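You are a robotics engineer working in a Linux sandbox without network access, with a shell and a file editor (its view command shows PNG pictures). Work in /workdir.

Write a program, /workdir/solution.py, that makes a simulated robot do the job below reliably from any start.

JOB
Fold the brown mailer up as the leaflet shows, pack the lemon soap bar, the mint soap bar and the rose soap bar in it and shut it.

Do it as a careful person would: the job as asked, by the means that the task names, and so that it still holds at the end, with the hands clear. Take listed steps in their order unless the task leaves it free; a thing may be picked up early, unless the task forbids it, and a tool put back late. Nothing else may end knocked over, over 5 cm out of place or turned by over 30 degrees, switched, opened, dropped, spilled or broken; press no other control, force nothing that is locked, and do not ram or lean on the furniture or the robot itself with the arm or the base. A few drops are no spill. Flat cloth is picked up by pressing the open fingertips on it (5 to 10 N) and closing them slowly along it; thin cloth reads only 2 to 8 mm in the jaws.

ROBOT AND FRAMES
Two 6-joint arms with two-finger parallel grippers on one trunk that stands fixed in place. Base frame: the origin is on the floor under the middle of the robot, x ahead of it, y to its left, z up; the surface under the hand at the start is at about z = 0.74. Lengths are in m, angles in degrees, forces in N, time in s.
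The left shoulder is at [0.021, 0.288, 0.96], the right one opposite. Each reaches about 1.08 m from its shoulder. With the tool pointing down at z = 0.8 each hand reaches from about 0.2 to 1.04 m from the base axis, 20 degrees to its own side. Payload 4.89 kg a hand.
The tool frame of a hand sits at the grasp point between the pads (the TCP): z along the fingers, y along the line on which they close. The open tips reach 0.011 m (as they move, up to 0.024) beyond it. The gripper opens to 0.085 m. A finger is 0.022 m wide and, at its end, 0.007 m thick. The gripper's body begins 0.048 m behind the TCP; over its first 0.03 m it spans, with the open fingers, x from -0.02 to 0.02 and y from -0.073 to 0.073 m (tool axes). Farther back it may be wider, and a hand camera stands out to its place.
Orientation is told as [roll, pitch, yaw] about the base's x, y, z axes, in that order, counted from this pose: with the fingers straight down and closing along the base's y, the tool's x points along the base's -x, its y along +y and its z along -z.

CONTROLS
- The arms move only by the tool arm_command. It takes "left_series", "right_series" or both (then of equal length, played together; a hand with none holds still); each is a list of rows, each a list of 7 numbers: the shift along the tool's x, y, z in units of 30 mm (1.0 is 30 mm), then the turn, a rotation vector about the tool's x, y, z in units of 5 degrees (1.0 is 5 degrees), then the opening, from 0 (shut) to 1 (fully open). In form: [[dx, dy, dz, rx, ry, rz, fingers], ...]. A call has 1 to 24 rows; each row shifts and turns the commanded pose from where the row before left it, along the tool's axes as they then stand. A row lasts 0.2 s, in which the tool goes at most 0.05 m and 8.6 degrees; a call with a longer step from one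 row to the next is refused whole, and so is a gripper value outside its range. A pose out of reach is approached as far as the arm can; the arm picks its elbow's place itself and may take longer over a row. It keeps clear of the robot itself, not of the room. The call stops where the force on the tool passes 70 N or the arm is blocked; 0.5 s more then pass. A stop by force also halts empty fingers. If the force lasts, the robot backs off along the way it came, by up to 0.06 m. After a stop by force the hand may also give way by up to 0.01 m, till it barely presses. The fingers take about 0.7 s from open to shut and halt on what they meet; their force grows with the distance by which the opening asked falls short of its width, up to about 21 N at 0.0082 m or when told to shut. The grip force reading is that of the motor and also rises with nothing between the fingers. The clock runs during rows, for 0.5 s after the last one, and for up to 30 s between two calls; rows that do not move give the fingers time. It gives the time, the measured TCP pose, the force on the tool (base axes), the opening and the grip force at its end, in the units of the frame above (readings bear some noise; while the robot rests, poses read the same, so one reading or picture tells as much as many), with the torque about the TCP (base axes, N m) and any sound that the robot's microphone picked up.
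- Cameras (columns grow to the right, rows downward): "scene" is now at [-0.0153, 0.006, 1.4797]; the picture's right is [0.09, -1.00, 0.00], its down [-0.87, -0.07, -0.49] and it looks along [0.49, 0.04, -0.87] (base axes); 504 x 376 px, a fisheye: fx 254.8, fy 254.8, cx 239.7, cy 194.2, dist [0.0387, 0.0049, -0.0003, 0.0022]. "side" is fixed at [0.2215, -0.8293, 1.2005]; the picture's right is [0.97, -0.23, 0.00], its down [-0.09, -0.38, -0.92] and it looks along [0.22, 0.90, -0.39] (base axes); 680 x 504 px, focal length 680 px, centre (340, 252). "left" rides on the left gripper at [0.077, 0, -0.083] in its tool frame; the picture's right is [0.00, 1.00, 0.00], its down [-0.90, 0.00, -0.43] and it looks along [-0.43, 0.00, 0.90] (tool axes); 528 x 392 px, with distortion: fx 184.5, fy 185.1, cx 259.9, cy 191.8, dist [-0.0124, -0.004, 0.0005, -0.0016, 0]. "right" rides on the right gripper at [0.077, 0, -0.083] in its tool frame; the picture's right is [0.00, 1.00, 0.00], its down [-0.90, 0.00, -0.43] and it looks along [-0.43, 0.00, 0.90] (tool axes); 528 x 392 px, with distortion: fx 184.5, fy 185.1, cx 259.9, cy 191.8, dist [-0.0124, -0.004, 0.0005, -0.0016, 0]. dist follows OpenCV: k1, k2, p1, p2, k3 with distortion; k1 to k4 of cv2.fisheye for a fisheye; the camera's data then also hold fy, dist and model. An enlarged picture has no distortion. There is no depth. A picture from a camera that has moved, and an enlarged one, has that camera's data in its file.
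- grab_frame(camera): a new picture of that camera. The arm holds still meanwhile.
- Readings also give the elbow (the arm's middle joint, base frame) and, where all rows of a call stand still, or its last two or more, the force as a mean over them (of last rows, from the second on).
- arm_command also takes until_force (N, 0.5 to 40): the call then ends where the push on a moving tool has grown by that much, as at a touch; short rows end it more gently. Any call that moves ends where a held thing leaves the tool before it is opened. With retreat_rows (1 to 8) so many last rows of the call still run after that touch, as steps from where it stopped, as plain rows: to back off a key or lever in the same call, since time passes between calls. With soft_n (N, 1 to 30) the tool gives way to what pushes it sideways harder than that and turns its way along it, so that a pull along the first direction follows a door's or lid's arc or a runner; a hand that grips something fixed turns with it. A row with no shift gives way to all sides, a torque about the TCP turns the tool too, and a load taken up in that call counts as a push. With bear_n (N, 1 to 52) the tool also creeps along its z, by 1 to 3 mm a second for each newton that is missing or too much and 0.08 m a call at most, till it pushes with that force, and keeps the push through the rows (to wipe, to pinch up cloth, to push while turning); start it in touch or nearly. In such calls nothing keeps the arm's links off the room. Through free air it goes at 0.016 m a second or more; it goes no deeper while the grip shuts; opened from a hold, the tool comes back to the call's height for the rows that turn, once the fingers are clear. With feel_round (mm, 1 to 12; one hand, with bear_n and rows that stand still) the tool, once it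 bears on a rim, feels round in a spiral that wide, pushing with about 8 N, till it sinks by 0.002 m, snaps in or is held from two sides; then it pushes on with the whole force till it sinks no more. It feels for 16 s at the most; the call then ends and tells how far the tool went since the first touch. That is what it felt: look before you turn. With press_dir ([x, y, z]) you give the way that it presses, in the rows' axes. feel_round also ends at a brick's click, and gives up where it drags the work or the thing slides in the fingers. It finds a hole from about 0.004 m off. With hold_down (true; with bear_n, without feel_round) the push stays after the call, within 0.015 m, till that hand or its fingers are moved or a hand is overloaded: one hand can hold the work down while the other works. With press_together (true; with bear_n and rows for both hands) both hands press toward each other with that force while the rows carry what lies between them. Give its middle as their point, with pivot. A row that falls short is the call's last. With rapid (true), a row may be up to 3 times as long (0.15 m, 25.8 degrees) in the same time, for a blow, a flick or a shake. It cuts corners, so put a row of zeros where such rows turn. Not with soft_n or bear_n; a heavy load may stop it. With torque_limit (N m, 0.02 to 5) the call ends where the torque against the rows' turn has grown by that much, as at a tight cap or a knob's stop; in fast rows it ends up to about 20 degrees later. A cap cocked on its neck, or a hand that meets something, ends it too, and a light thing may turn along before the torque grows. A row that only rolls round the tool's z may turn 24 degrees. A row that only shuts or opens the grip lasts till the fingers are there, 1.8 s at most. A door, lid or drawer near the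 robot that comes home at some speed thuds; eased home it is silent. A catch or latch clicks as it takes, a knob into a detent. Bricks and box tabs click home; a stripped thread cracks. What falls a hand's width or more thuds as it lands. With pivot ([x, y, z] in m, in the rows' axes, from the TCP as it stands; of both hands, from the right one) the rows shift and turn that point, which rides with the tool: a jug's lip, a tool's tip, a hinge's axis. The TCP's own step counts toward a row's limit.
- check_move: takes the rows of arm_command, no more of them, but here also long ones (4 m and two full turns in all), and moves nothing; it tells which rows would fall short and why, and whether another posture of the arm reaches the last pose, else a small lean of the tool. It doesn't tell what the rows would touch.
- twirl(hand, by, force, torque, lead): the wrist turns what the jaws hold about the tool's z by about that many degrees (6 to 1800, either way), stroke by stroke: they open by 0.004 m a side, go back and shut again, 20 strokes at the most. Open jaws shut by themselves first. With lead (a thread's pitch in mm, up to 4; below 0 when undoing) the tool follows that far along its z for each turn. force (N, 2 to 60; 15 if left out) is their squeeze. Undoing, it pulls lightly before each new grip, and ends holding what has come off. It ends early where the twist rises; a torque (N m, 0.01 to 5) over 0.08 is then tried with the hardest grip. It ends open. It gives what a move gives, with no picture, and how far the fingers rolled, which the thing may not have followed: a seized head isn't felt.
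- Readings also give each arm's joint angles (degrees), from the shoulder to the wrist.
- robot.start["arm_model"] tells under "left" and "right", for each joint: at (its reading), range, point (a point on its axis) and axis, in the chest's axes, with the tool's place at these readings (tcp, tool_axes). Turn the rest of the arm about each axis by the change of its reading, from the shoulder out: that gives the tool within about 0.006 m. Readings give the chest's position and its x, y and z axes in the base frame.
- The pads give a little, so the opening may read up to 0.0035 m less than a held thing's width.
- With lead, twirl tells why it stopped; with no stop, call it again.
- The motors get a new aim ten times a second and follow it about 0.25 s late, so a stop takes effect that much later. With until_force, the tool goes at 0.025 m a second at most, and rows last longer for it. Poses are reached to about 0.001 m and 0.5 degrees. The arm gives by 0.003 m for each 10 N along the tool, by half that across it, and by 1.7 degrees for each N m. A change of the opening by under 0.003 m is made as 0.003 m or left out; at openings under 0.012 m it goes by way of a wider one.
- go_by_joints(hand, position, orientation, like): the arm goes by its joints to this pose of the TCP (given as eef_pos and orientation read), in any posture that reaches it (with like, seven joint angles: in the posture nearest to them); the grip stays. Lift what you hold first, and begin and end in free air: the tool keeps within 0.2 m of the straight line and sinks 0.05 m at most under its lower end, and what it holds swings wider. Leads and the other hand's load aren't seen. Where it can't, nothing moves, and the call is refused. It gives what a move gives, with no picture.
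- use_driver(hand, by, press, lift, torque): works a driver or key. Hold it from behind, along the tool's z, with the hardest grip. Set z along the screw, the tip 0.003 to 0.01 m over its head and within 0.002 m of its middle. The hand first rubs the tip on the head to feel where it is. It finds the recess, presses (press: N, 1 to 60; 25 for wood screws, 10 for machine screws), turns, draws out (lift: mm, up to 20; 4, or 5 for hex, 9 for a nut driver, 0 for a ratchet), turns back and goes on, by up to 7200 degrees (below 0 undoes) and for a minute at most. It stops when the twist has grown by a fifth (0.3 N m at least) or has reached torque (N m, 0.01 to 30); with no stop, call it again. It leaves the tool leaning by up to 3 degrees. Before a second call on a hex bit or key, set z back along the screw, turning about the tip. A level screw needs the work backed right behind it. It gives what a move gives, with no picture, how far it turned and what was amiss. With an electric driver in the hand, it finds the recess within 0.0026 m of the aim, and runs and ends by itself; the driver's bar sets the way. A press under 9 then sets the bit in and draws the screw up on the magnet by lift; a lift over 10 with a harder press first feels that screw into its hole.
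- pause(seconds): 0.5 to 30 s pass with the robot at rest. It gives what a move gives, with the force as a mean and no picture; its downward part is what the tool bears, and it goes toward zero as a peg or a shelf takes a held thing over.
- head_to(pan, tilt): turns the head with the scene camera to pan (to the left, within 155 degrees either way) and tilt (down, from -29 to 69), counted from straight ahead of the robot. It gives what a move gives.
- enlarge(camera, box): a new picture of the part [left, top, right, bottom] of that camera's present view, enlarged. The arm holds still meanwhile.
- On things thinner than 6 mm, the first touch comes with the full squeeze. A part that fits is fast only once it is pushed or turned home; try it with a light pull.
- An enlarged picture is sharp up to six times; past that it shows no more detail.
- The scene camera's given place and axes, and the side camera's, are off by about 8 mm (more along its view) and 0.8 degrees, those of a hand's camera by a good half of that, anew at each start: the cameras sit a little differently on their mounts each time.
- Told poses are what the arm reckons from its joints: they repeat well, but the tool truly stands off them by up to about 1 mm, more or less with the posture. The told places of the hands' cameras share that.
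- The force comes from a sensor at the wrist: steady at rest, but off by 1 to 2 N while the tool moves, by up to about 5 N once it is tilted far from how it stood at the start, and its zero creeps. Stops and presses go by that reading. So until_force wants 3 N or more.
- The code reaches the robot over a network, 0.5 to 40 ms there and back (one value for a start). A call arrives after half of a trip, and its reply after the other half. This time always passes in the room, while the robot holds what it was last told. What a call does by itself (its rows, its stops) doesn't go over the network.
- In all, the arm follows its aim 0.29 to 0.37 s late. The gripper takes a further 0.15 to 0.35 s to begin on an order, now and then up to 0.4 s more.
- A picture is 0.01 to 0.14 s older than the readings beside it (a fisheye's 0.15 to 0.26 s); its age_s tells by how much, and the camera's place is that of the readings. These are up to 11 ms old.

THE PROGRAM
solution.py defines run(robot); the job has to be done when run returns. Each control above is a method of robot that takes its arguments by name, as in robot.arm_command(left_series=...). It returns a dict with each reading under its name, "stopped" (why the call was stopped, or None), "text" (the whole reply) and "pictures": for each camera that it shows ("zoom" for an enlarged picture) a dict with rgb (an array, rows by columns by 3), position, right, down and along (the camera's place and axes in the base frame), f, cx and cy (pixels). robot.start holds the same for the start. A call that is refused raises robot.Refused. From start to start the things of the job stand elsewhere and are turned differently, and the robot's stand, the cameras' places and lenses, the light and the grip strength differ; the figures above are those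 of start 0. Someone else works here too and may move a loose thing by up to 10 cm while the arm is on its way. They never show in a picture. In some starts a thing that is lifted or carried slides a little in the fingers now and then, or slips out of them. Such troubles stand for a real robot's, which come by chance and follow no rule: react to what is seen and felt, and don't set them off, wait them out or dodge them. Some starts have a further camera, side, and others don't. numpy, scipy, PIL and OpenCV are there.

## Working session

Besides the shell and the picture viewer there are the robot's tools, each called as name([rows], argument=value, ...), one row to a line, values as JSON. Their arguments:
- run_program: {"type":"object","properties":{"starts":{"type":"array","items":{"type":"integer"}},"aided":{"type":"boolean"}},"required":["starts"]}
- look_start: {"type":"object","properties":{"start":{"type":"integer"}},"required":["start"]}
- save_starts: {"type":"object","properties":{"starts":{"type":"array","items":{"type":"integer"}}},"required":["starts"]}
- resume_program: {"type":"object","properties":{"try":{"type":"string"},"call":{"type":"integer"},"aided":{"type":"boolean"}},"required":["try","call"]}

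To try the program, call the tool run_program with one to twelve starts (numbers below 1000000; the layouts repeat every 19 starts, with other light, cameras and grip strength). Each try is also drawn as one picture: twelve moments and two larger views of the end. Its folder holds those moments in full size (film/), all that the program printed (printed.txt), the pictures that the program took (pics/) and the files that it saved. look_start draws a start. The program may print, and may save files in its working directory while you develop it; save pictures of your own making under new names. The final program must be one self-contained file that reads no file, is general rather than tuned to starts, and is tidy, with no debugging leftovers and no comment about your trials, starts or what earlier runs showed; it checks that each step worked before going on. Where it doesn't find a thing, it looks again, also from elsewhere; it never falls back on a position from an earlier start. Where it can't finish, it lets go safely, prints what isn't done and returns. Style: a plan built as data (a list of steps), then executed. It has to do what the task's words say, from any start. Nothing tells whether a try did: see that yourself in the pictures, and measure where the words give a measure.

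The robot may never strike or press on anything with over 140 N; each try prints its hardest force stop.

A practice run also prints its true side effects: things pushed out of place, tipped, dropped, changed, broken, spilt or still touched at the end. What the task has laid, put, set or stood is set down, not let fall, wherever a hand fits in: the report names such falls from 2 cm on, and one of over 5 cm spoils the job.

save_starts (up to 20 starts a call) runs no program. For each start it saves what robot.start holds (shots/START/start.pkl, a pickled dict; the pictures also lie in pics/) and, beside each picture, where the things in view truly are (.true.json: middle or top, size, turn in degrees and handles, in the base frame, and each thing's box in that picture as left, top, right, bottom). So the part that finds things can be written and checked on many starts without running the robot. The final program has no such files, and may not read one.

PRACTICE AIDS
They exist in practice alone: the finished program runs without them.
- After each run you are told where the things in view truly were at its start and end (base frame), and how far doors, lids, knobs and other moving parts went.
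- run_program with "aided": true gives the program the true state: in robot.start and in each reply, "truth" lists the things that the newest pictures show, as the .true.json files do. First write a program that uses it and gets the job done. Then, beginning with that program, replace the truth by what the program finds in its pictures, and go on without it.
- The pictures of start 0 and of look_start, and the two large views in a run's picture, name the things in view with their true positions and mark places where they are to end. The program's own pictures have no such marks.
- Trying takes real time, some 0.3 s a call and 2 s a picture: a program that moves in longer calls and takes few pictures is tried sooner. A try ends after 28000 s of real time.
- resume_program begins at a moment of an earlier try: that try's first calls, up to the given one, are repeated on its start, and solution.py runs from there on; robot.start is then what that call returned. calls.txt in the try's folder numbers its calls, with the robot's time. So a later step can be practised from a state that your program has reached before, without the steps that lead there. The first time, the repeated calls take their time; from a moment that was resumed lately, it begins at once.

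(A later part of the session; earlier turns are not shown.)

```bash
cd /workdir && cat src/f_a_survey.py src/f_t_bars.py src/f_u_room.py
```

```text
# ---------------------------------------------------------------- finding the things

CALIBRATION_VIEWS = [(90, -50, 150, 0, -60), (-60, -20, 150, 0, 0), (40, 40, 150, 0, 60)]
PLATFORM_EDGE = 172
BLANK_MIDDLE = np.array([0., 50.])
BAR_BLOCK = np.array([(-BAR_WIDTH / 2, -BAR_LENGTH / 2, -BAR_HEIGHT), (BAR_WIDTH / 2, BAR_LENGTH / 2, 0)])


def grid_of(*axes):
    return np.stack(np.meshgrid(*axes), -1).reshape(-1, len(axes))


class Clutter:
    """How far each spot of the bench is from anything that stands on it, other than the blank and the bars."""

    CENTRE, HALF, CELL = np.array([450., 0.]), 600, 4

    def __init__(self, picture, blank, bars):
        view, grid = picture.top_view(np.append(self.CENTRE, blank.frame.origin[2]), self.HALF, self.CELL)
        view, pixels, x, y = cv2.GaussianBlur(view, (0, 0), 1), picture.project(grid), grid[..., 0], grid[..., 1]
        red, green, blue = np.moveaxis(view / picture.camera.bench, -1, 0)
        card = picture.camera.card / picture.camera.bench
        bench = (red < (card[0] / card[1]) ** .25 * green) & (blue < 1.25 * green)
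        top = bench & (pick(picture.classes[1], pixels) > .5) & (x > PLATFORM_EDGE + 15)
        self.front_edge = x[top.sum(1) > 70].min()
        ends = (top[abs(x[:, 0] - self.front_edge - 250) < 230].mean(0) < .15) & (y[0] < blank.frame.origin[1] - 150)
        self.right_edge = y[0, ends].max(initial=y.min() + 60)

        beyond = self.right_edge - y
        grey = np.median(view[(abs(beyond - 35) < 15) & (abs(x - self.front_edge - 250) < 180)], axis=0)
        next_bench = (abs(beyond) < 16) | (beyond > 0) & (abs(view / grey - 1).max(-1) < .25) & (abs(unit(view) - unit(grey)).max(-1) < .04)
        things = [*blank.slabs, *[bar.origin + grid_of(*BAR_BLOCK.T) @ bar.R.T for bar in bars.values()]]
        covered = cv2.dilate(silhouette(picture.shape, [picture.project(thing) for thing in things]), np.ones((7, 7)))
        free = bench | next_bench | (pick(np.float32(covered), pixels) > .5) | (x < self.front_edge + 20 + 55 * (beyond > 0))
        free = cv2.medianBlur(np.uint8(free & (x > PLATFORM_EDGE)), 3)
        inside, outside = (cv2.distanceTransform(mask, cv2.DIST_L2, 5) for mask in (free, 1 - free))
        self.room = (inside - outside) * self.CELL

    def distance(self, points):
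        cells = np.clip(np.rint((points[..., :2] - self.CENTRE + self.HALF) / self.CELL), 0, len(self.room) - 1).astype(int)
        return self.room[cells[..., 0], cells[..., 1]]

    def footing(self, points):
        """The same, for what has to stay on this side of the seam between the benches."""
        return np.minimum(self.distance(points), points[..., 1] - self.right_edge)


def see_bars(job):
    """Note where the scene camera shows the bars lying on the bench."""
    centres = [np.array([520, job.frame.origin[1] + y, job.frame.origin[2] + BAR_HEIGHT]) for y in (-210, 210)]
    pictures = [job.zoom(centre, 290) for centre in centres]
    for name in BAR_HUES:
        strength, bar = max((search_bar(picture, name, centre, 270, 2.) for picture, centre in zip(pictures, centres)),
                            key=lambda found: found[0])
        if strength > BAR_SEEN:
            job.bars[name] = bar


def survey(job):
    """Find the blank, feel the bench's height, calibrate the cameras on the blank, and map what else is there."""
    job.park()
    height = job.frame.origin[2] if job.mailer else 740.
    for pan in (0, 20, -20):
        job.robot.head_to(pan=pan, tilt=60)
        job.wide = job.grab('scene')
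        job.mailer = search_mailer(job.wide, Mailer(Frame(*(420 * cos_sin(pan)), height, -90)), 300, 180)
        if job.mailer:
            break
    else:
        raise Trouble('the blank is not in sight')

    above = Frame(*job.frame.point(*BLANK_MIDDLE), -90)
    job.arms.move({1: [above.pose(0, 0, 150), above.pose(0, 0, 35)]})
    if not job.arms.move({1: [above.pose(0, 0, -30)]}, step=2, guard=5):
        raise Trouble('no surface is felt under the hand')
    above.origin[2] = job.arms.measured(1).tip[2] - CARD
    job.mailer = job.mailer.moved(Frame(*job.frame.origin[:2], above.origin[2], job.frame.yaw))
    job.arms.move({1: [above.pose(0, 0, 150)]})

    pictures = []
    for side in HAND:
        for key in CALIBRATION_VIEWS:
            job.arms.move({side: [above.pose(*key, side=side)]})
            pictures.append(job.grab(HAND[side]))
        job.park()
    job.wide = job.grab('scene')
    pictures.append(job.zoom(above.origin, 260))
    for picture in pictures[1::3] + pictures[-1:]:
        picture.learn_colours(job.mailer)
    job.mailer, _ = fit(pictures[-1:], job.mailer)
    job.mailer, share = fit(pictures, job.mailer, cameras=list(job.cameras.values()), reaches=(24, 20, 16, 10, 6, 4, 4))
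    if share < .75:
        raise Trouble('the pictures do not agree on where the blank lies')
    see_bars(job)
    job.clutter = Clutter(job.wide, job.mailer, job.bars)


# ---------------------------------------------------------------- handling the bars

GRIP_HEIGHT, SAFE_HEIGHT = 8, 260
SQUEEZED, LOOSE, OPEN = -8, 5, 22
ARM_BASES = {side: np.array([60., -420 * side]) for side in HAND}
WRIST_LENGTH, LEAST_REACH = 262, 295

# What the jaws span and how the hand leans. Only the packing grasp fits into the mailer with its lid standing.
Grasp = namedtuple('Grasp', 'span lean')
PACKING_GRASP = Grasp(BAR_WIDTH, -10)
OTHER_GRASPS = [Grasp(span, lean) for span in (BAR_WIDTH, BAR_LENGTH) for lean in (-35, 0, 35)]

# `start` is the frame of the grasp on the bench, `stops` are the frames and heights that the bar then passes.
Carry = namedtuple('Carry', 'side grasp start stops')

# The hand and the bar in it as balls: x, y, height over the fingertips, radius, and how far y follows the opening.
HAND_BALLS = np.array([(x, y * sign, height, radius, follows * sign) for sign in (-1, 1) for x, y, height, radius, follows in (
    (-27, 14, 5, 10, 0), (27, 14, 5, 10, 0), (0, 3, 12, 11, .5), (0, 12, 50, 17, .5), (0, 43, 90, 20, .1))]
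                      + [(0, 0, 120, 42, 0), (0, 0, 190, 45, 0), (76, 0, 122, 34, 0), (-34, 0, 122, 30, 0)], float)


def shortfall(distances, wanted):
    """The squares of what the distances lack, summed over the last axis."""
    return (np.maximum(0, wanted - distances) ** 2).sum(-1)


def block_distance(points, R, shift, corners):
    local = (points - shift) @ R
    return np.linalg.norm(np.maximum(0, np.maximum(corners.min(0) - local, local - corners.max(0))), axis=-1)


def grip_pose(grasp, frame, w=GRIP_HEIGHT, gap=SQUEEZED):
    return frame.pose(0, 0, w, min(grasp.span + gap, 85), lean_v=grasp.lean)


def approach(grasp, frame):
    """High over a bar, hovering over it, and with the open jaws round it."""
    around = grip_pose(grasp, frame, gap=OPEN)
    return [at_height(backed(around, 72), frame.origin[2] + SAFE_HEIGHT), backed(around, 72), around]


def way_of(carry):
    return [grip_pose(carry.grasp, frame, w) for frame, w in carry.stops]


def tightness(job, carry):
    """How close the hand comes to the mailer, the other bars, the clutter and its own arm's base."""
    way = approach(carry.grasp, carry.start) + way_of(carry)
    poses = track_along(way[0], way[1:], 20)
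    x, y, height, radii, follows = HAND_BALLS.T
    balls = np.array([pose.tip + np.c_[x, y + follows * pose.width, -height] @ pose.R.T for pose in poses])
    blocks = [(*job.mailer.placings[name], RIMS[name][0]) for name in PANELS] + [(bar.R, bar.origin, BAR_BLOCK) for bar in job.bars.values()]
    gaps = np.min([block_distance(balls, *block) for block in blocks], axis=0) - radii
    low = np.where(balls[..., 2] - radii < job.frame.origin[2] + 100, .3, .03)
    wrists = np.array([backed(pose, WRIST_LENGTH).tip[:2] for pose in poses])
    return (shortfall(gaps, 16).sum() + (low * np.maximum(0, 8 + radii - job.clutter.distance(balls)) ** 2).sum()
            + shortfall(np.linalg.norm(wrists - ARM_BASES[carry.side], axis=1), LEAST_REACH))


def best_carry(job, bar, routes, grasps):
    """Of all ways to take a bar, and all `routes` from there, the one with the most room and the least height."""
    side, best = 1 if job.frame.local(bar.origin)[0] > 0 else -1, (np.inf, None)
    for grasp in grasps:
        for yaw in (bar.yaw + 90 * (grasp.span == BAR_LENGTH)) % 180 - np.array([0, 180, 360]):
            start = Frame(*bar.origin[:2], job.frame.origin[2], yaw)
            for stops in routes(side, grasp, start) if abs(yaw + 90) < 160 else []:
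                carry = Carry(side, grasp, start, stops)
                cost = 1500 * (grasp != PACKING_GRASP) + 3 * stops[0][1] + .5 * abs(yaw + 90) + .2 * sum(
                    np.linalg.norm(a.origin - b.origin) + abs(a.yaw - b.yaw) for (a, _), (b, _) in zip(stops, stops[1:]))
                if cost < best[0]:
                    best = min(best, (cost + tightness(job, carry), carry), key=lambda plan: plan[0])
    return best[1]


def bar_in(picture, name, centre, distance):
    strength, bar = search_bar(picture, name, centre, distance, 1. if distance < 130 else 2.)
    return bar if strength > BAR_SEEN else None


def find_bar(job, name):
    """Look for a bar with the scene camera, and then from the hands, all over the bench."""
    job.park()
    see_bars(job)
    for side, u, v in [(side, u, v) for u, v in ((0, 190), (190, 190), (240, 20), (0, 0)) for side in HAND]:
        if name not in job.bars:
            picture = job.view_from(side, (u, v - 30, SAFE_HEIGHT, 0, 0, 0, 0))
            bar = bar_in(picture, name, job.frame.point(side * u, v, BAR_HEIGHT), 200)
            job.bars.update({name: bar} if bar else {})
    if name not in job.bars:
        raise Trouble(f'the {name} bar is not in sight')


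def hover_over(job, name, routes, grasps):
    """Bring a hand over a bar, following it if it has been moved; returns the plan for carrying it."""
    for _ in range(4):
        if name not in job.bars:
            find_bar(job, name)
        believed = job.bars.pop(name)
        first = best_carry(job, believed, routes, grasps)
        high, hovering, _ = approach(first.grasp, first.start)
        job.arms.move({first.side: [at_height(job.arms.aim[first.side], high.tip[2]), high, hovering]})
        bar = bar_in(job.grab(HAND[first.side]), name, believed.origin, 110)
        if bar and np.linalg.norm(bar.origin - believed.origin) < 15:
            carry = best_carry(job, bar, routes, [first.grasp])
            if carry.side == first.side and abs(carry.start.yaw - first.start.yaw) < 20:
                return carry
        job.bars.update({name: bar} if bar else {})
        job.arms.move({first.side: [high, at_height(PARKED[first.side], high.tip[2])]})
    raise Trouble(f'the {name} bar is not where it was seen')


def take_bar(job, name, routes, grasps=(PACKING_GRASP, *OTHER_GRASPS)):
    """Grip a bar and carry it along the best of the routes."""
    carry = hover_over(job, name, routes, grasps)
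    side, around = carry.side, grip_pose(carry.grasp, carry.start, gap=OPEN)
    job.arms.move({side: [backed(around, 45)]})
    if job.arms.move({side: [around]}, guard=6):
        raise Trouble(f'the fingers do not get round the {name} bar')
    job.arms.move({side: [grip_pose(carry.grasp, carry.start, gap=gap) for gap in (13, 2) + (SQUEEZED,) * 4]})
    if abs(job.arms.measured(side).width - carry.grasp.span) > 4:
        raise Trouble(f'the {name} bar is not between the fingers')
    job.arms.move({side: way_of(carry)}, carrying=True)
    return carry


def set_down(job, name, carry):
    """Lay the bar in the hand on the bench at the end of its route."""
    side, grasp, (frame, _) = carry.side, carry.grasp, carry.stops[-1]
    job.arms.move({side: [grip_pose(grasp, frame, 25)]}, carrying=True)
    job.arms.move({side: [grip_pose(grasp, frame, GRIP_HEIGHT - 2)]}, step=3, guard=5, carrying=True)
    high, hovering, around = approach(grasp, frame)
    job.arms.move({side: [job.arms.aim[side]._replace(width=around.width)] * 4 + [hovering, high]})
    job.bars[name] = Frame(*frame.point(0, 0, BAR_HEIGHT), frame.yaw + 90 * (grasp.span == BAR_LENGTH))


# ---------------------------------------------------------------- making room to work
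# A place of the blank is (x, y, yaw).

def both_sides(spots):
    return np.vstack([spots, np.array(spots) * [-1, 1]])


# In the mailer's frame: where the right wrist comes nearest to its arm's base; the room that the hands need beside
# the blank, low down (fingers) and higher up (knuckles and camera); and where a fingertip can press to drag it.
WRIST_SPOTS = np.array([(378, 50), (393, 102), (280, -12), (188, -74), (90, -135), (-20, -179)])
FINGER_SPOTS = both_sides([(245, -12), (255, -12), (165, 80), (175, 40), (10, 290), (135, -110)])
BODY_SPOTS = both_sides([(280, -12), (305, -12), (280, 38), (10, 305)])
FRONT_SPOTS = both_sides([(35, -125)])
DRAG_SPOTS = both_sides([(195, 0), (125, 0), (112, -83), (45, -83), (105, 170), (45, 235)])
CREEP = 1.2  # how much farther the fingertips go than the blank that they drag
BLANK_SPOTS = np.vstack([spots for _, rim, _ in RIMS.values() for spots in (rim[::3, :2], rim[:, :2].mean(0))])


def place_of(frame):
    return np.array([*frame.origin[:2], (frame.yaw + 270) % 360 - 270])


def spots_at(places, spots):
    """Where spots (u, v) of the mailer come to lie for each of many places."""
    c, s = cos_sin(places[..., 2, None])
    u, v = np.transpose(spots)
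    return places[..., None, :2] + np.stack([c * u - s * v, s * u + c * v], -1)


def slide(start, ends, shares):
    """Places on the way from a start to each of the ends; the blank's middle goes straight."""
    places = start + (ends[..., None, :] - start) * shares[:, None]
    first, last = (spots_at(place, [BLANK_MIDDLE])[..., 0, :] for place in (start, ends))
    middles = first + (last - first)[..., None, :] * shares[:, None]
    places[..., :2] += middles - spots_at(places, [BLANK_MIDDLE])[..., 0, :]
    return places


def bar_distance(bar, points):
    return (abs((points - bar.origin[:2]) @ bar.R[:2, :2]) - BAR_BLOCK[1, :2]).max(-1)


def crowding(job, places, needs):
    """How much the clutter and the bars are in the way of (spots, margin). A bar counts less, as it can be moved."""
    needs = [(spots_at(places, spots), margin) for spots, margin in needs]
    cost = sum(3 * shortfall(job.clutter.footing(points), margin) for points, margin in needs)
    for bar in job.bars.values():
        cost = cost + np.minimum(700, sum(3 * shortfall(bar_distance(bar, points), margin) for points, margin in needs))
    return cost


def awkwardness(job, places):
    """How badly the blank would lie for the work at each place: crowded, at the bench's edge or near an arm's base."""
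    cost = crowding(job, places, [(BLANK_SPOTS, 8), (FINGER_SPOTS, 15)])
    cost += .3 * shortfall(job.clutter.distance(spots_at(places, BODY_SPOTS)), 15)
    cost += 10 * shortfall(spots_at(places, FRONT_SPOTS)[..., 0], job.clutter.front_edge + 12)
    for side in HAND:
        reaches = np.linalg.norm(spots_at(places, WRIST_SPOTS * [side, 1]) - ARM_BASES[side], axis=-1)
        cost += shortfall(reaches, LEAST_REACH + 10) + 25 * shortfall(reaches, LEAST_REACH - 3)
    return cost


def next_place(job, slack):
    """Where to drag the blank next, or None if it lies well enough."""
    now = place_of(job.frame)
    places = grid_of(np.arange(320., 601, 10), np.arange(-150., 151, 10), np.arange(-110., -69, 5))
    costs = awkwardness(job, places) + .02 * (((places - now) * [1, 1, 3 * (abs(now[2] + 90) < 45)]) ** 2).sum(1)
    if awkwardness(job, now) < costs.min() + slack:
        return None
    goal = places[np.argmin(costs)]
    stages = np.ceil(abs(goal[2] - now[2]) / 36)
    if stages <= 1:
        return goal
    ends = slide(now, goal, np.array([1 / stages])) + grid_of(np.arange(-80., 81, 8), np.arange(-80., 81, 8), [0])
    costs = crowding(job, slide(now, ends, np.linspace(.25, 1, 4)), [(BLANK_SPOTS, 8)]).mean(1)
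    return ends[np.argmin(costs + .02 * ((ends - ends.mean(0)) ** 2).sum(1))]


def set_aside(job, name, needed):
    """Move a bar to the nearest spot that is clear of the needed points and leaves room to take it again."""
    spots = job.bars[name].origin[:2] + grid_of(np.arange(-240., 241, 12), np.arange(-240., 241, 12))
    gaps = [np.linalg.norm(spots[:, None] - needed, axis=-1).min(1), job.clutter.footing(spots), spots[:, 0] - job.clutter.front_edge]
    gaps += [bar_distance(bar, spots) for other, bar in job.bars.items() if other != name]
    spot = spots[np.argmin(shortfall(np.transpose(gaps), 60) + .01 * ((spots - spots.mean(0)) ** 2).sum(1))]

    def routes(side, grasp, start):
        return [[(start, 36), (Frame(*spot, start.origin[2], start.yaw), 36)]]

    set_down(job, name, take_bar(job, name, routes))
    job.park()


def drag(job, now, end):
    """Slide and turn the flat blank with a fingertip of each hand, on spots far apart and far from the arms' bases."""
    def merit(way):
        reach = np.linalg.norm(way - list(ARM_BASES.values()), axis=-1).min()
        span = way[:, 1] - way[:, 0]
        return min(reach, 440) + 3 * min(np.linalg.norm(span[0]), 270) + 2 * min(span[:, 1].min(), 110)

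    def move(stops, **options):
        return job.arms.move({side: [Frame(*way[i, column], height, yaws[i]).pose(0, 0, w, lean_u=4, side=side) for i, w in stops]
                              for column, side in enumerate(HAND)}, **options)

    places = slide(now, end, np.linspace(0, CREEP, 8))
    way = max((spots_at(places, [right, left]) for right in DRAG_SPOTS for left in DRAG_SPOTS), key=merit)
    height, yaws = job.frame.origin[2], places[:, 2] - places[:, 2].mean() - 90
    move([(0, 150), (0, 40)])
    if move([(0, 12)], guard=7):
        raise Trouble('something lies on the blank')
    move([(0, w) for w in (7, 3, 0, -3)])
    move([(i, -3) for i in range(len(places))], step=8)
    move([(-1, 5), (-1, 150)])
    job.mailer = job.mailer.moved(Frame(*end[:2], height, end[2]))


def make_room(job):
    """Drag the blank, if need be, to where both hands can work all round it, and move bars out of the way."""
    for turn in range(1, 12):
        now, end = place_of(job.frame), next_place(job, min(250 * turn, 750))
        places = slide(now, now if end is None else end, np.linspace(0, 1, 8))
        swept, fingers = spots_at(places[1:], BLANK_SPOTS).reshape(-1, 2), spots_at(places[-1], FINGER_SPOTS)
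        in_the_way = [name for name, bar in job.bars.items()
                      if bar_distance(bar, swept).min() < -3 or end is None and bar_distance(bar, fingers).min() < 11]
        if in_the_way:
            set_aside(job, in_the_way[0], np.vstack([swept, fingers]))
        elif end is None:
            return
        else:
            drag(job, now, end)
            job.park()
        job.look()
        see_bars(job)
    raise Trouble('the blank does not come to lie where there is room')
```

```bash
cd /workdir && cat src/g_fold.py src/h_pack.py src/i_shut.py src/j_plan.py
```

```text
# ---------------------------------------------------------------- walls and ears
# Keys are (u, v, w, width, spin, lean_u, lean_v) for the right hand. Card springs back to about 0.6 of the angle
# that it was held at, so each crease is bent well past its aim and kept there for a while.

CREASING_TIME = 12

BESIDE_FRONT = Hold([(40, 40, 150, 0, 0, 25, 15), (-18, 28, 35, 0, 0, 25, 15)], (-18, 28, CARD, 0, 0, 25, 15), 10.7, -4)
ON_LID = Hold([(150, 70, 120, 0, 0, 15, -5), (20, 132, 40, 0, 0, 28, -14)], (20, 132, CARD, 0, 0, 28, -14), 9.7)
ON_SIDE = Hold([(192, 0, 110, 56, 90, 5, 0), (192, 0, 35, 56, 90, 5, 0)], (192, 0, CARD, 56, 90, 5, 0), 9.7)
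ON_BASE = Hold([(110, -20, 170, 0, 37, 8, -4), (43, -10, 92, 0, 37, 14, -7), (30, -4, 40, 0, 37, 14, -7)],
               (21, 1, CARD, 0, 37, 14, -7), 6.7)

BACK_EAR = [(175, 36, 60, 85, 90, 10, -4), (163, 38, 24, 85, 90, 13, -7), (138, 38, 18, 85, 90, 18, -8),
            (138, 18, 22, 66, 90, 18, -12), (132, 8, 26, 42, 90, 13, -18), (122, 9, 29, 28, 90, 7, -21),
            (110, 9, 32, 26, 90, 5, -21), (96, 10, 32, 26, 90, 5, -21), (90, 11, 31, 24, 85, 6, -21),
            (85, 20, 22, 0, 58, 10, -20), (74, 23, 14, 0, 45, 10, -19), (63, 30, 13, 0, 45, 8, -20)]
FRONT_EAR = [(142, -100, 66, 0, 45, 8, 8), (137, -98, 18, 0, 45, 10, 8), (136, -64, 17, 0, 45, 14, 8),
             (130, -48, 16, 0, 45, 16, 8), (119, -35, 16, 0, 45, 18, 8), (104, -26, 15, 0, 45, 20, 9),
             (88, -23, 15, 0, 45, 21, 10), (74, -22, 15, 0, 45, 20, 11), (61, -26, 15, 0, 45, 18, 12)]


def both(name, angle):
    return {part(side, name): angle for side in HAND}


def on_face(angle, along):
    """A point on the outer face of a panel bent up by an angle: how far out from the crease, and how high."""
    c, s = cos_sin(angle)
    return along * c + CARD / 2 * s, along * s + CARD / 2 * (1 - c)


def in_front(u, out, w, lean):
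    """The key that puts the shut fingers' near edge that far out from the front wall's crease."""
    c, s = cos_sin(lean)
    return u, -51.7 - out - 11 * c, w - 11 * s, 0, 0, 0, -lean


def behind(u, out, w, lean, crease=51.7):
    """The same for the creases toward the lid."""
    c, s = cos_sin(lean)
    return u, crease + out + 7 * c, w - 7 * s, 0, 90, 0, lean


def lift_edge(job, side, key, length):
    """Raise the edge of a flat panel by pushing against it, which leaves it bent enough to get under."""
    def go(points):
        job.go(side, [key(out, w + level) for out, w in points])

    level, radius = job.feel_level(side, key(length - 12, CARD)), length - 4
    go([(length + 6, w) for w in (12, 6, 2, 0, -.6)] + [(length + gap, -.6) for gap in (5, 3, 1, -1, -4)])
    go([(radius, w) for w in (.5, 2.5, 5)])
    radius -= np.clip((11 - abs(job.force(side)[1])) / 2.5, -2, 3)
    go([radius * cos_sin(angle) for angle in (6, 13, 21, 29, 36)])
    go([(radius + 1) * cos_sin(26), (radius + 3) * cos_sin(16), (length + 4, 12), (length + 4, 3.5)])


def fold_front_wall(job):
    length, side = 61.5, -job.nearer_hand(-130)

    def key(out, w, lean=-4):
        return in_front(28, out, w, lean)

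    def under(angle):
        c, s = cos_sin(angle)
        return key(length * c + CARD / 2 * s - np.interp(angle, [45, 70], [2, 0]),
                   max(3, length * s - np.interp(angle, [55, 90], [7, 14])))

    over = [key(*on_face(angle, 48), lean) for angle, lean in ((105, 0), (120, 3), (135, 8), (146, 10), (156, 10))]
    job.hold(-side, BESIDE_FRONT)
    job.go(side, [(140, -100, 200, 0, 0, 0, 4), key(length - 12, 100)])
    lift_edge(job, side, key, length)
    job.go(side, [under(angle) for angle in (9, 18, 28, 40, 52, 64, 77, 90)] + over)
    job.arms.wait(CREASING_TIME)
    job.go(side, over[-2::-1] + [key(*on_face(90, 48), 3), key(*on_face(72, 48), 3), key(35, 60, 0), key(40, 110, 0),
                                 (150, -60, 170, 0, 10, 0, 0)])
    job.release(-side, BESIDE_FRONT)


def raise_back(job):
    """Stand the tuck flap up, pinch it and draw lid and back wall up by it."""
    length, crease, side = 57, 214.2, job.nearer_hand(270)

    def key(out, w):
        return behind(-10, out, w, -8, crease)

    def far_pad(out, w, width):
        return -10, crease + out - width / 2, w, width, 90, 0, 0

    def pull(angle, width=0):
        out, w = 162.5 * cos_sin(angle)
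        return -10, 51.7 + out, w + 33, width, 90, 0, 0

    edge = {angle: length * cos_sin(angle) for angle in (10, 20, 32, 45, 58, 70, 78)}
    job.hold(-side, ON_LID)
    job.go(side, [(170, 150, 130, 0, 70, 0, 0), (110, 260, 110, 0, 90, 0, -8), key(length - 12, 70)])
    lift_edge(job, side, key, length)
    job.go(side, [key(length + 4, 30)] + [far_pad(length + 5, 36, 70)] * 2 + [far_pad(length + 5, 12, 70), far_pad(length + 4, 4.5, 70)]
           + [far_pad(edge[angle][0] - 1, max(4.5, edge[angle][1] - 7), 70) for angle in (10, 20, 32, 45, 58)]
           + [far_pad(edge[70][0], 42, 50), far_pad(edge[78][0], 36, 25)] + [far_pad(0, 33, 0)] * 3)
    if not 1.2 < job.arms.measured(side).width < 8:
        raise Trouble('the tuck flap is not between the fingers')
    job.release(-side, ON_LID)
    job.hold(-side, ON_SIDE, look=False)
    job.go(side, [pull(angle) for angle in (3, *range(10, 131, 10), 136)])
    job.arms.wait(4)
    job.go(side, [pull(angle) for angle in (125, 115, 105, 95, 85, 77)] + [pull(77, 30)] * 3
           + [raised(pull(77, 30), 60), (200, 60, 260, 0, 30, 0, 0)])
    job.release(-side, ON_SIDE)


def crease_back_wall(job):
    side = job.nearer_hand(270)
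    over = [behind(-10, *on_face(angle, 48), lean)
            for angle, lean in ((66, 38), (80, 36), (92, 32), (106, 24), (122, 15), (136, 8), (146, 5), (157, 5))]
    job.hold(-side, ON_SIDE)
    job.go(side, [(210, 100, 250, 0, 60, 0, 0), (60, 175, 240, 0, 90, 0, 0), (-10, 180, 150, 0, 90, 0, 15),
                  (-10, 140, 60, 0, 90, 0, 25)] + over[:2])
    job.go(side, over[2:])
    job.arms.wait(CREASING_TIME)
    job.go(side, over[-2:0:-1] + [(-10, 125, 60, 0, 90, 0, 20), (10, 150, 80, 0, 90, 0, 5), (200, 150, 110, 0, 90, 0, 0),
                                  (230, 100, 200, 0, 60, 0, 0)])
    job.release(-side, ON_SIDE)


def fold_back_ear(job, side):
    job.hold(-side, ON_BASE)
    job.go(side, [(215, 20, 130, 40, 70, 0, 0)] + BACK_EAR[:3])
    job.go(side, BACK_EAR[3:5], step=8)
    job.go(side, BACK_EAR[5:9], step=10)
    job.go(side, BACK_EAR[9:])
    job.arms.wait(CREASING_TIME)
    job.go(side, [BACK_EAR[-2], (88, 21, 14, 0, 45, 14, -17), (102, 20, 16, 0, 48, 14, -16), (122, 8, 20, 0, 45, 12, -12),
                  (155, -10, 40, 0, 45, 8, -4), (175, -25, 80, 0, 45, 6, 2), (230, -25, 150, 0, 30, 0, 0)])
    job.release(-side, ON_BASE)


def fold_front_ear(job, side):
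    job.hold(-side, ON_BASE)
    job.go(side, [(190, -85, 130, 0, 45, 5, 8)] + FRONT_EAR[:7])
    job.go(side, FRONT_EAR[7:])
    job.arms.wait(CREASING_TIME)
    job.go(side, FRONT_EAR[-2:-5:-1] + [(125, -15, 20, 0, 45, 16, 4), (155, -10, 50, 0, 30, 10, 0), (200, -20, 150, 0, 0, 5, 0)])
    job.release(-side, ON_BASE)


def square_walls(job):
    """Push the front and back walls upright again: folding the ears leans them out."""
    side = job.nearer_hand(270)
    job.hold(-side, ON_BASE)
    job.go(side, [(150, -100, 130, 0, 0, 0, 0), in_front(60, 40, 90, 0), in_front(60, 40, 50, 0)]
           + [in_front(60, *on_face(angle, 52), 6) for angle in (70, 80, 88, 93)])
    job.go(side, [in_front(60, *on_face(80, 52), 6), in_front(60, 25, 55, 0), in_front(60, 25, 100, 0), (190, -40, 120, 0, 45, 0, 0)])
    job.go(side, [(205, 40, 110, 0, 90, 0, 0), (205, 190, 110, 0, 90, 0, 10), (100, 200, 75, 0, 90, 0, 25), (40, 170, 60, 0, 90, 0, 35)]
           + [behind(40, *on_face(angle, 54), lean) for angle, lean in ((52, 44), (65, 40), (78, 34), (87, 32), (93, 32))])
    job.go(side, [behind(40, *on_face(80, 54), 32), (40, 125, 60, 0, 90, 0, 20), (60, 150, 80, 0, 90, 0, 5),
                  (205, 150, 110, 0, 90, 0, 0), (230, 100, 200, 0, 60, 0, 0)])
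    job.release(-side, ON_BASE)


def raise_side_wall(job, side):
    """Curl the far edge of the side up, then carry it over until the outer wall stands."""
    def go(points, lean):
        job.go(side, [(u + 7, -12, w + level, 0, 0, lean, 0) for u, w in points])

    job.go(side, [(217, -12, 130, 0, 0, -6, 0)])
    level = job.feel_level(side, (217, -12, CARD + .7, 0, 0, -6, 0))
    go([(233.5, 12), (233.5, 6), (233.5, 2.5), (233, .7), (232, .1), (230.5, .1), (227.5, .1), (225.5, .1), (224, .1)], -6)
    go([(224, 1.5), (224, 3), (223.6, 6), (222.2, 12), (219, 22), (213, 33), (205, 44), (197, 52), (187, 59)], -6)
    go([(202, 48), (215, 38), (228, 28), (236, 20)], -6)
    go([(236, 4)], 8)
    job.go(side, [(u + 7, -12, w, 0, 0, np.interp(u, [88, 110, 133, 154], [0, 4, 4, 8]), 0) for u, w in (
        (223, 5), (217, 12), (210, 21), (200, 33), (187, 48), (172, 63), (154, 76), (133, 86), (110, 92), (88, 95), (66, 96), (47, 92))])


def roll_side_wall(job, side):
    """With the jaws astride of the side, roll the inner wall in, squeeze, and press down till its tab clicks home."""
    def astride(inner, outer, w, tilt=1.):
        return (inner + outer) / 2, 33 * tilt - 12, w, outer - inner, 0, 0, -36 * tilt

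    job.go(side, [astride(*key) for key in ((54, 75, 92, 0), (54, 95, 92, 0), (54, 112, 92, 0), (54, 112, 92, 0), (49, 110, 78, .2),
                                            (48, 108, 66, .4), (50, 104, 56, .6), (53, 98, 48, .8))], step=10)
    job.go(side, [astride(62, 97, 39), astride(70, 97, 33)], step=10)
    # The box must be free to line itself up between the jaws.
    job.go(-side, [raised(ON_BASE.spot, 7)])
    job.go(side, [astride(75, 97, 29), astride(78, 97, 27)] + [astride(82, 97, 25)] * 2 + [astride(86.2, 93.2, 24)] * 3)
    clicks = job.arms.clicks
    for w in (12, 8, 4, 0, -4, -8):
        latched = job.arms.clicks > clicks
        job.go(side, [astride(86.2, 93.2, w)] * 2, step=3)
        if latched:
            break
    else:
        job.go(-side, [raised(ON_BASE.spot, -ON_BASE.depth)], step=4)
    job.go(side, [astride(86.2, 93.2, 14)] + [astride(79, 100, 16)] * 3
           + [astride(79, 100, 50, .6), astride(79, 100, 90, 0), (110, -12, 130, 20, 0, 0, 0), (200, -20, 180, 0, 0, 0, 0)])


def fold_side(job, side):
    job.hold(-side, ON_BASE)
    raise_side_wall(job, side)
    roll_side_wall(job, side)
    job.release(-side, ON_BASE)


# ---------------------------------------------------------------- packing

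OVER_WALLS = 86


def routes_to_mailer(job, side, grasp, start):
    """Ways round the standing lid to the mailer's side."""
    def at(u, v, yaw):
        return Frame(*job.frame.point(side * u, v), yaw)

    u, v, _ = job.frame.local(start.origin)
    square = place_of(job.frame)[2]
    for lane, w, yaw in grid_of([abs(u), 180, 220, 260], [36, OVER_WALLS, SAFE_HEIGHT], [start.yaw, square, square - 80, square + 80]):
        if max(abs(yaw - start.yaw), abs(yaw - square)) < 140:
            stops = [(start, w), (at(lane, v, yaw), w), (at(np.clip(lane, 180, 260), min(v, -25), yaw), w)]
            if grasp == PACKING_GRASP:
                yield stops + [(at(165, -15, square), max(w, OVER_WALLS))]
            else:
                yield stops + [(at(195, -25, yaw), w), (at(195, -25, yaw), 25)]


def pack_bar(job, name, slot):
    """Lay a bar in the left (-1), middle (0) or right (1) third of the mailer."""
    def inside(u, w, width):
        return job.frame.pose(u, 4, w, width, lean_v=PACKING_GRASP.lean)

    routes = partial(routes_to_mailer, job)
    carry = take_bar(job, name, routes)
    if carry.grasp != PACKING_GRASP:
        set_down(job, name, carry)
        carry = take_bar(job, name, routes, [PACKING_GRASP])

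    # The hand is too wide to reach the outer places: those bars are set down near the middle and pushed across.
    side, u, squeezed, loose = carry.side, 26 * slot, BAR_WIDTH + SQUEEZED, BAR_WIDTH + LOOSE
    job.look()
    job.arms.move({side: [inside(u, OVER_WALLS, squeezed)]}, carrying=True)
    job.arms.move({side: [inside(u, 8.5 if slot else 14, squeezed)]}, guard=5, carrying=True)
    w = job.frame.local(job.arms.measured(side).tip)[2]
    if w > 22:
        beside = Frame(*job.frame.point(195 * side, -25), job.frame.yaw)
        job.arms.move({side: [inside(u, 100, squeezed), grip_pose(PACKING_GRASP, beside, 100)]}, carrying=True)
        set_down(job, name, carry._replace(stops=[(beside, 100)]))
        raise Trouble(f'the {name} bar does not go down into the mailer')
    job.arms.move({side: [inside(u, w, loose)] * 4 + [inside(u, 34, loose)]})
    if slot:
        job.arms.move({side: [inside(10 * slot, 34, 25)] + [inside(-10 * slot, 34, 0)] * 2
                       + [inside(u * slot, 12.5, 0) for u in (-10, -2, 6, 14, 19, 22)] + [inside(16 * slot, 14, 0), inside(16 * slot, 40, 0)]})
    job.arms.move({side: [inside(10 * side, 110, 30)]})
    picture = job.grab(HAND[side])
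    job.go(side, [(200, -30, 200, 0)])
    bar = bar_in(picture, name, job.frame.point(0, 0, CARD + BAR_HEIGHT), 80)
    if not bar or abs(job.frame.local(bar.origin)[0] - 52 * slot) > 12:
        raise Trouble(f'the {name} bar does not lie in its place')


# ---------------------------------------------------------------- wings, tuck flap and lid

ON_WALL = Hold([(180, -40, 170, 0, 45, 8, 0), (112, -22, 110, 0, 90, 15, 0), (102, -22, 88, 0, 90, 15, 0)],
               (97, -22, 65.5, 0, 90, 15, 0), 13)
LID_HINGE, LID_LENGTH = np.array([52.7, 64.15]), 99.7


def pad_offset(angle):
    """How far behind a bent panel a fingertip must aim for its pad to touch it."""
    return np.interp(angle, [0, 45, 80, 100], [12.5, 8, 7, 0])


def fold_wing(job, side):
    """One finger sweeps the wing round while the other backs the lid."""
    def key(angle, along=38, backing=None):
        c, s = cos_sin(angle)
        u, v = 87.8 + along * c + CARD / 2 * s, 53 - along * s + CARD / 2 * c + pad_offset(angle)
        width = 47 if backing is None else backing - v
        return u, v + width / 2, 108, width, -90, 60, 0

    u, v, *rest = key(0)
    job.hold(-side, ON_WALL)
    job.go(side, [(200, 0, 190, 47, 0, 10, 0), (190, 60, 190, 47, -90, 35, 0), (165, v + 12, 135, *rest[1:]), (u, v + 10, *rest)])
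    for keys in ([key(angle) for angle in (0, 15, 30, 45, 60, 75, 90, 100)], [key(112, 40, 58), key(124, 40, 56)],
                 [key(135, 40, 55)] + [key(150, 40, 55)] * 3):
        job.go(side, keys, step=10)
    job.arms.wait(CREASING_TIME)
    job.go(side, [key(130, 40, 57), key(112, 40, 59), key(100), key(85), key(70), (150, 50, 125, *rest[1:]),
                  (190, 40, 190, 30, -60, 30, 0), (200, -20, 180, 0, 0, 10, 0)])
    job.release(-side, ON_WALL)


def along_lid(start, angle, distance, out=0.):
    """From a point (v, w), a distance along a panel tipped forward by an angle, and `out` from its outer face's side."""
    c, s = cos_sin(angle)
    return start + distance * np.array([-s, c]) + out * np.array([c, s])


def on_flap(lid, flap, along, out=0.):
    return along_lid(along_lid(LID_HINGE, lid, LID_LENGTH), lid + flap, along, out)


def crease_flap(job, side):
    def clamp(lid, flap, width, along=20):
        return -20, *on_flap(lid, flap, along), width, 90, 0, -(lid + flap)

    job.hold(-side, ON_WALL)
    job.go(side, [(190, 0, 230, 45, 60, 0, 0), (120, 50, 250, 45, 90, 0, 0), clamp(0, 0, 45, 85), clamp(0, 0, 45, 40),
                  clamp(0, 0, 40), clamp(0, 0, 15)] + [clamp(0, 0, 0)] * 3)
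    if not 1.2 < job.arms.measured(side).width < 8:
        raise Trouble('the tuck flap is not between the fingers')
    job.go(side, [clamp(*angles, 0) for angles in ((-3, 12), (-6, 25), (-9, 38), (-13, 52), (-17, 66), (-21, 79))], step=14)
    job.arms.wait(10)
    job.go(side, [clamp(*angles, 0) for angles in ((-14, 68), (-7, 56), (-2, 45))], step=14)
    job.go(side, [clamp(-2, 45, 30)] * 3 + [clamp(-2, 45, 30, 80), (160, 0, 260, 20, 60, 0, -15)])
    job.release(-side, ON_WALL)


def shut_lid(job, side):
    """With the jaws astride of the lid's front corner, hold the flap in and bring the lid down; then press it home."""
    def corner(lid, flap, along, lean=0., gap=0., width=None):
        across = cos_sin(lean)
        front = on_flap(lid, flap, along, CARD / 2) + across * pad_offset(lid + flap - lean)
        width = width or ((on_flap(lid, flap, 0) - front) @ cos_sin(lid) + CARD / 2) / (across @ cos_sin(lid)) + gap
        return 15, *(front + across * width / 2), width, 90, 0, -lean

    def press(lid, width=56, lean=14, depth=0):
        return 15, *(along_lid(LID_HINGE, lid, 70, CARD / 2 - depth) - cos_sin(lean) * width / 2), width, 90, 0, -lean

    def closing(lid):
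        return corner(lid, 119, np.interp(lid, [9, 65], [42, 30]), .3 * lid)

    job.hold(-side, ON_WALL)
    first = corner(-8, 35, 48, width=56)
    job.go(side, [(170, 0, 262, 45, 60, 0, 0), (15, first[1], 262, 56, 90, 0, 0), first])
    job.go(side, [corner(*angles, 48, width=56) for angles in ((-2, 45), (4, 54), (8, 63), (10, 75), (10, 83), (10, 90))], step=10)
    job.go(side, [corner(9, 101, 45, gap=3), corner(9, 112, 42, 3), corner(9, 119, 42, 3)], step=6)
    job.go(side, [closing(lid) for lid in (15, 21, 28, 35, 42, 49, 55)], step=10)
    job.go(side, [closing(lid) for lid in (58, 60, 63, 65)] + [corner(69, 114, 25, 20), corner(73, 109, 21, 20, gap=2)], step=4)
    job.go(side, [press(lid, width, lean) for lid, width, lean in np.linspace((76, 41, 18), (81, 56, 14), 6) for _ in range(2)], step=3)
    job.go(side, [press(85), press(90)] + [press(90, depth=3)] * 3, step=6)
    job.arms.wait(1 if job.force(side)[2] > 9 else CREASING_TIME)
    job.go(side, [press(88), press(80), press(60)], step=10)
    job.go(side, [(60, -40, 200, 56, 70, 0, 0), (200, -30, 200, 20, 20, 0, 0)])
    job.release(-side, ON_WALL)


# ---------------------------------------------------------------- the plan

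ATTEMPTS = 4

# `creases` are the angles that the step leaves, its aim first; `views` are hand pictures that help to check them.
Step = namedtuple('Step', 'name action arguments creases views', defaults=((), None, ()))


def build_plan():
    over_front_ear = (130, 90, 170, 0, 0, 0, 0)
    beside_box = (200, 0, 130, 0, 90, 0, 0)
    plan = [
        Step('find the blank and the bars', survey),
        Step('make room round the blank', make_room),
        Step('fold the front wall up', fold_front_wall, (), {FRONT: 88, **both('front ear', -18)}),
        Step('raise the back wall and the lid', raise_back, (), {BACK: 76, LID: 3}),
        Step('crease the back wall', crease_back_wall, (), {BACK: 88, LID: 1, **both('back ear', -12)}),
    ]
    for side in (-1, 1):
        plan += [
            Step(f'fold the {HAND[side]} back ear in', fold_back_ear, (side,), {part(side, 'back ear'): 87, BACK: 82}),
            Step(f'fold the {HAND[side]} front ear in', fold_front_ear, (side,), {part(side, 'front ear'): 97, FRONT: 79},
                 [(side, over_front_ear)]),
        ]
    plan.append(Step('square the front and back walls', square_walls, (), {BACK: 89, FRONT: 89}))
    for side in (1, -1):
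        creases = {part(side, name): 90 for name in ('outer wall', 'wall top', 'inner wall', 'front ear', 'back ear')}
        plan.append(Step(f'fold the {HAND[side]} side wall up and roll it in', fold_side, (side,), creases))
    for name, slot in (('lemon', -1), ('mint', 1), ('rose', 0)):
        plan.append(Step(f'pack the {name} soap bar', pack_bar, (name, slot)))
    for side in (1, -1):
        plan.append(Step(f'fold the {HAND[side]} lid wing in', fold_wing, (side,), {part(side, 'lid wing'): 88}))
    return plan + [
        Step('crease the tuck flap', crease_flap, (-1,), {FLAP: 37}),
        Step('shut the lid', shut_lid, (-1,), {LID: 90, FLAP: 90}, [(-1, beside_box)]),
    ]


def recover(job):
    """After trouble: get the hands clear and see where the mailer and the bars are now."""
    for action in [Job.withdraw] * bool(job.mailer) + [Job.look, see_bars] * bool(job.clutter):
        try:
            action(job)
        except (Trouble, job.robot.Refused) as trouble:
            print(f'Trouble while recovering: {trouble}')


def carry_out(job, step):
    """Do a step and check it, trying again where it fails; returns whether it is done."""
    for _ in range(ATTEMPTS):
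        try:
            step.action(job, *step.arguments)
            job.park()
            if step.creases:
                job.confirm(step.creases, step.views)
            return True
        except (Trouble, job.robot.Refused) as trouble:
            print(f'Trouble while trying to {step.name}: {trouble}')
            recover(job)
    return False


def run(robot):
    job, plan = Job(robot), build_plan()
    for index, step in enumerate(plan):
        if not carry_out(job, step):
            print('Not done: ' + '; '.join(step.name for step in plan[index:]) + '.')
            return
    print('The mailer is folded, packed and shut.')
```

```bash
cd /workdir && cat dev/shim.py && dev/build
```

```text
# ================================================================ DEBUG SHIM
import pickle, time, traceback, builtins
np.set_printoptions(precision=1, suppress=True, linewidth=200)
_log = open('log.txt', 'w')
def log(*a): _log.write(' '.join(str(x) for x in a) + '\n'); _log.flush()
def print(*a): builtins.print(*a); log('!!', *a)
PIV = {'left outer wall': (-93, 0), 'right outer wall': (93, 0), 'back wall': (0, 51.7), 'front wall': (0, -51.7)}
CEN = {'left lid wing': (-105.5, 164.2), 'right lid wing': (105.5, 164.2), 'left back ear': (-112.7, 81.5), 'right back ear': (112.7, 81.5), 'left front ear': (-112.7, -81.5), 'right front ear': (112.7, -81.5),
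       'left inner wall': (-193.8, 0), 'right inner wall': (193.8, 0), 'left wall top': (-159.7, 0), 'right wall top': (159.7, 0), 'left outer wall': (-124.7, 0), 'right outer wall': (124.7, 0), 'tuck flap': (0, 242.3), 'lid': (0, 164.4), 'back wall': (0, 83.2), 'front wall': (0, -82.5)}
def true_frame(rep):
    A, B = [], []; yaw0 = None
    for t in rep.get('truth') or []:
        n = t['name'][13:]
        if t['name'] == 'brown mailer': A.append((0, 0)); B.append(t['centre'][:2]); yaw0 = t['yaw']
        if t['name'].startswith('brown mailer '):
            if n in PIV: A.append(PIV[n]); B.append(t['pivot'][:2])
            if n in CEN and t['centre'][2] < .7425: A.append(CEN[n]); B.append(t['centre'][:2])
    if yaw0 is None: return None
    A = np.array(A, float); B = np.array(B) * 1000; a, b_ = A - A.mean(0), B - B.mean(0)
    yaw = np.degrees(np.arctan2((a[:, 0] * b_[:, 1] - a[:, 1] * b_[:, 0]).sum(), (a * b_).sum())) if len(A) > 2 else yaw0
    o = B.mean(0) - rot('z', yaw)[:2, :2] @ A.mean(0)
    return Frame(o[0], o[1], 740, yaw)
_seen, G = {}, {'job': None, 'n': 0, 'rep': {}, 'step': ''}
def off(M, T): d = M.local(T.origin); return np.array([d[0], d[1], (T.yaw - M.yaw + 180) % 360 - 180])
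def angles(rep):
    out = []; job = G['job']; T = true_frame(rep)
    if T and job.mailer:
        v = off(job.frame, T)
        if 'M' not in _seen or np.abs((v - _seen['M']) * [1, 1, 2]).max() > .9: out.append('M%.1f,%.1f/%.1f' % tuple(v)); _seen['M'] = v
    for t in rep.get('truth') or []:
        if 'now' in t and 'mailer' in t['name']:
            k = ''.join(w[0] for w in t['name'].split()[2:]).upper()
            if abs(t['now'] - _seen.get(k, 0)) > 1.9: out.append(k + '=%.0f' % t['now']); _seen[k] = t['now']
        if t['name'].endswith('soap bar') and 'goal' not in t['name'] and job.mailer:
            v = np.r_[np.array(t['centre']) * 1000, t['yaw']]; k = t['name'][:4]
            if k not in _seen or np.abs(v - _seen[k]).max() > 2.5:
                _seen[k] = v; out.append('%s(%.0f,%.0f,%.0f/%.0f%s)' % (k, *job.frame.local(v[:3]), (v[3] - job.frame.yaw + 90) % 180 - 90, '/t%s' % t['tilt'] if t.get('tilt') else ''))
        if 'mailer' not in t['name'] and 'soap bar' not in t['name'] and 'centre' in t:
            v = np.array(t['centre']) * 1000; K = _seen.setdefault('_' + t['name'], [])
            d = [np.abs(v - w).max() for w in K]
            if not d or min(d) > 1.6:
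                if d and min(d) < 30: out.append('MOVED %s %s' % (t['name'], v))
                K.append(v)
    return ' '.join(sorted(out))
class Spy:
    def __init__(s, robot): s._r = robot; s.start = robot.start; s.Refused = robot.Refused
    def __getattr__(s, name):
        def call(**k):
            r = getattr(s._r, name)(**k); G['n'] += 1; G['rep'] = r
            if name in ('enlarge', 'grab_frame'):
                p = dict(r['pictures']['zoom' if name == 'enlarge' else k['camera']]); job = G['job']
                p.update(camera=k['camera'], tag=G['step'], truth=r.get('truth'), cams={n: dict(vars(c)) for n, c in job.cameras.items()},
                         mailer=job.mailer and (*job.frame.origin, job.frame.yaw, job.mailer.angles))
                pickle.dump(p, open('v%03d.pkl' % G['n'], 'wb'))
            if r.get('stopped'): log('   (%d %s)' % (G['n'], r['stopped'][:75]))
            for l in r['text'].split('\n'):
                if 'heard' in l or 'out of reach' in l: log('   (%d %s)' % (G['n'], l[:120]))
            return r
        return call
def wrap(cls, name, after):
    f = getattr(cls, name) if cls else globals()[name]
    def g(*a, **k):
        t = time.process_time(); r = f(*a, **k); G['dt'] = time.process_time() - t; after(r, *a, **k); return r
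    setattr(cls, name, g) if cls else globals().__setitem__(name, g)
def _moved(r, arms, ways, **k):
    job = G['job']; s = ' %d' % G['n']
    if not job.mailer: return
    for side in ways:
        p = arms.measured(side)
        s += ' %s %.1f,%.1f,%.1f F %.0f,%.0f,%.0f' % (HAND[side][0], *job.frame.local(p.tip), *job.force(side)) + (' w%.1f' % p.width if p.width > 1 else '')
    a = angles(arms.reply)
    if a or r or any(np.abs(job.force(side)).max() > 3.5 or job.frame.local(arms.aim[side].tip)[2] < 100 for side in ways): log(s, '|', a)
wrap(Arms, 'move', _moved)
def _fit(r, pictures, mailer, loose=(), **k):
    T = true_frame(G['rep'])
    log('  fit %d share %.2f at %s' % (G['n'], r[1], place_of(r[0].frame)), 'err %s' % off(r[0].frame, T) if T else '', ' '.join('%s%.0f' % (''.join(w[0] for w in n.split()), r[0].angles[n]) for n in loose), '%.1fs' % G['dt'])
wrap(None, 'fit', _fit)
wrap(None, 'gauge', lambda r, p, m, name: log('  gauge', name, r, angles(G['rep'])))
def _bar(r, picture, name, centre, distance, cell):
    T = [t for t in G['rep'].get('truth') or [] if t['name'] == name + ' soap bar']
    if r[0] > .1 or distance < 130: log('  bar %d %s %.2f at %s' % (G['n'], name, r[0], np.r_[G['job'].frame.local(r[1].origin)[:2], (r[1].yaw - G['job'].frame.yaw + 90) % 180 - 90]), 'err %s' % np.r_[r[1].origin[:2] - np.array(T[0]['centre'][:2]) * 1000, (r[1].yaw - T[0]['yaw'] + 90) % 180 - 90] if T else '')
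wrap(None, 'search_bar', _bar)
wrap(None, 'next_place', lambda r, job, slack: log('  next', r, 'cost now %.0f' % awkwardness(job, place_of(job.frame)), 'z %.1f edge %.0f' % (job.frame.origin[2], job.clutter.front_edge)))
wrap(None, 'best_carry', lambda r, job, bar, routes, grasps: log('  carry', r.side, tuple(r.grasp), 'yaw %.0f' % r.start.yaw, [[*map(int, job.frame.local(f.origin)[:2]), int(w), int(f.yaw)] for f, w in r.stops], 'tight %.0f' % tightness(job, r), '%.1fs' % G['dt']))
wrap(Job, 'feel_level', lambda r, *a: log('  level %.1f' % r))
def state(job):
    F = lambda f: (*map(float, f.origin), float(f.yaw))
    return dict(mailer=(F(job.frame), job.mailer.angles), cams={n: dict(vars(c)) for n, c in job.cameras.items()}, bars={n: F(b) for n, b in job.bars.items()},
                edge=job.clutter.front_edge, redge=job.clutter.right_edge, room=np.int8(np.clip(job.clutter.room, -120, 120)), aim={s: tuple(p) for s, p in job.arms.aim.items()},
                extra={k: v for k, v in vars(job).items() if k not in ('robot', 'arms', 'cameras', 'wide', 'mailer', 'clutter', 'bars')})
def restore(job, S):
    job.mailer = Mailer(Frame(*S['mailer'][0]), S['mailer'][1]); job.bars = {n: Frame(*b) for n, b in S['bars'].items()}
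    for n, c in S['cams'].items(): vars(job.cameras[n]).update(c)
    job.clutter = Clutter.__new__(Clutter); job.clutter.room = np.float32(S['room']); job.clutter.front_edge = S.get('edge', 200); job.clutter.right_edge = S.get('redge', -600); job.arms.aim = {s: Pose(*p) for s, p in S['aim'].items()}
    vars(job).update(S.get('extra', {})); job.wide = job.grab('scene')
def run(robot):
    job = G['job'] = Job(Spy(robot)); plan = build_plan(); first = 0
    if RESUME:
        import zlib, base64
        S = pickle.loads(zlib.decompress(base64.b64decode(RESUME))); first, G['n'] = S['index'], S['n']; restore(job, S)
    try:
        if 'before' in globals(): before(job)
        for index, step in list(enumerate(plan))[first:LAST]:
            G['step'] = step.name; log('== %d %s (call %d, %.0f s)' % (index, step.name, G['n'], job.arms.reply['clock']))
            if job.clutter: pickle.dump({**state(job), 'index': index, 'n': G['n']}, open('s%02d.pkl' % index, 'wb'))
            if not carry_out(job, step): print('Not done: ' + step.name); break
        if 'after' in globals(): after(job)
    except Exception: log(traceback.format_exc()); raise
    log('ALL', ' '.join('%s=%.0f' % (k, v) for k, v in sorted(_seen.items()) if k.isupper() and k != 'M' and abs(v) > .9)); log('END', job.arms.reply['clock'])
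```

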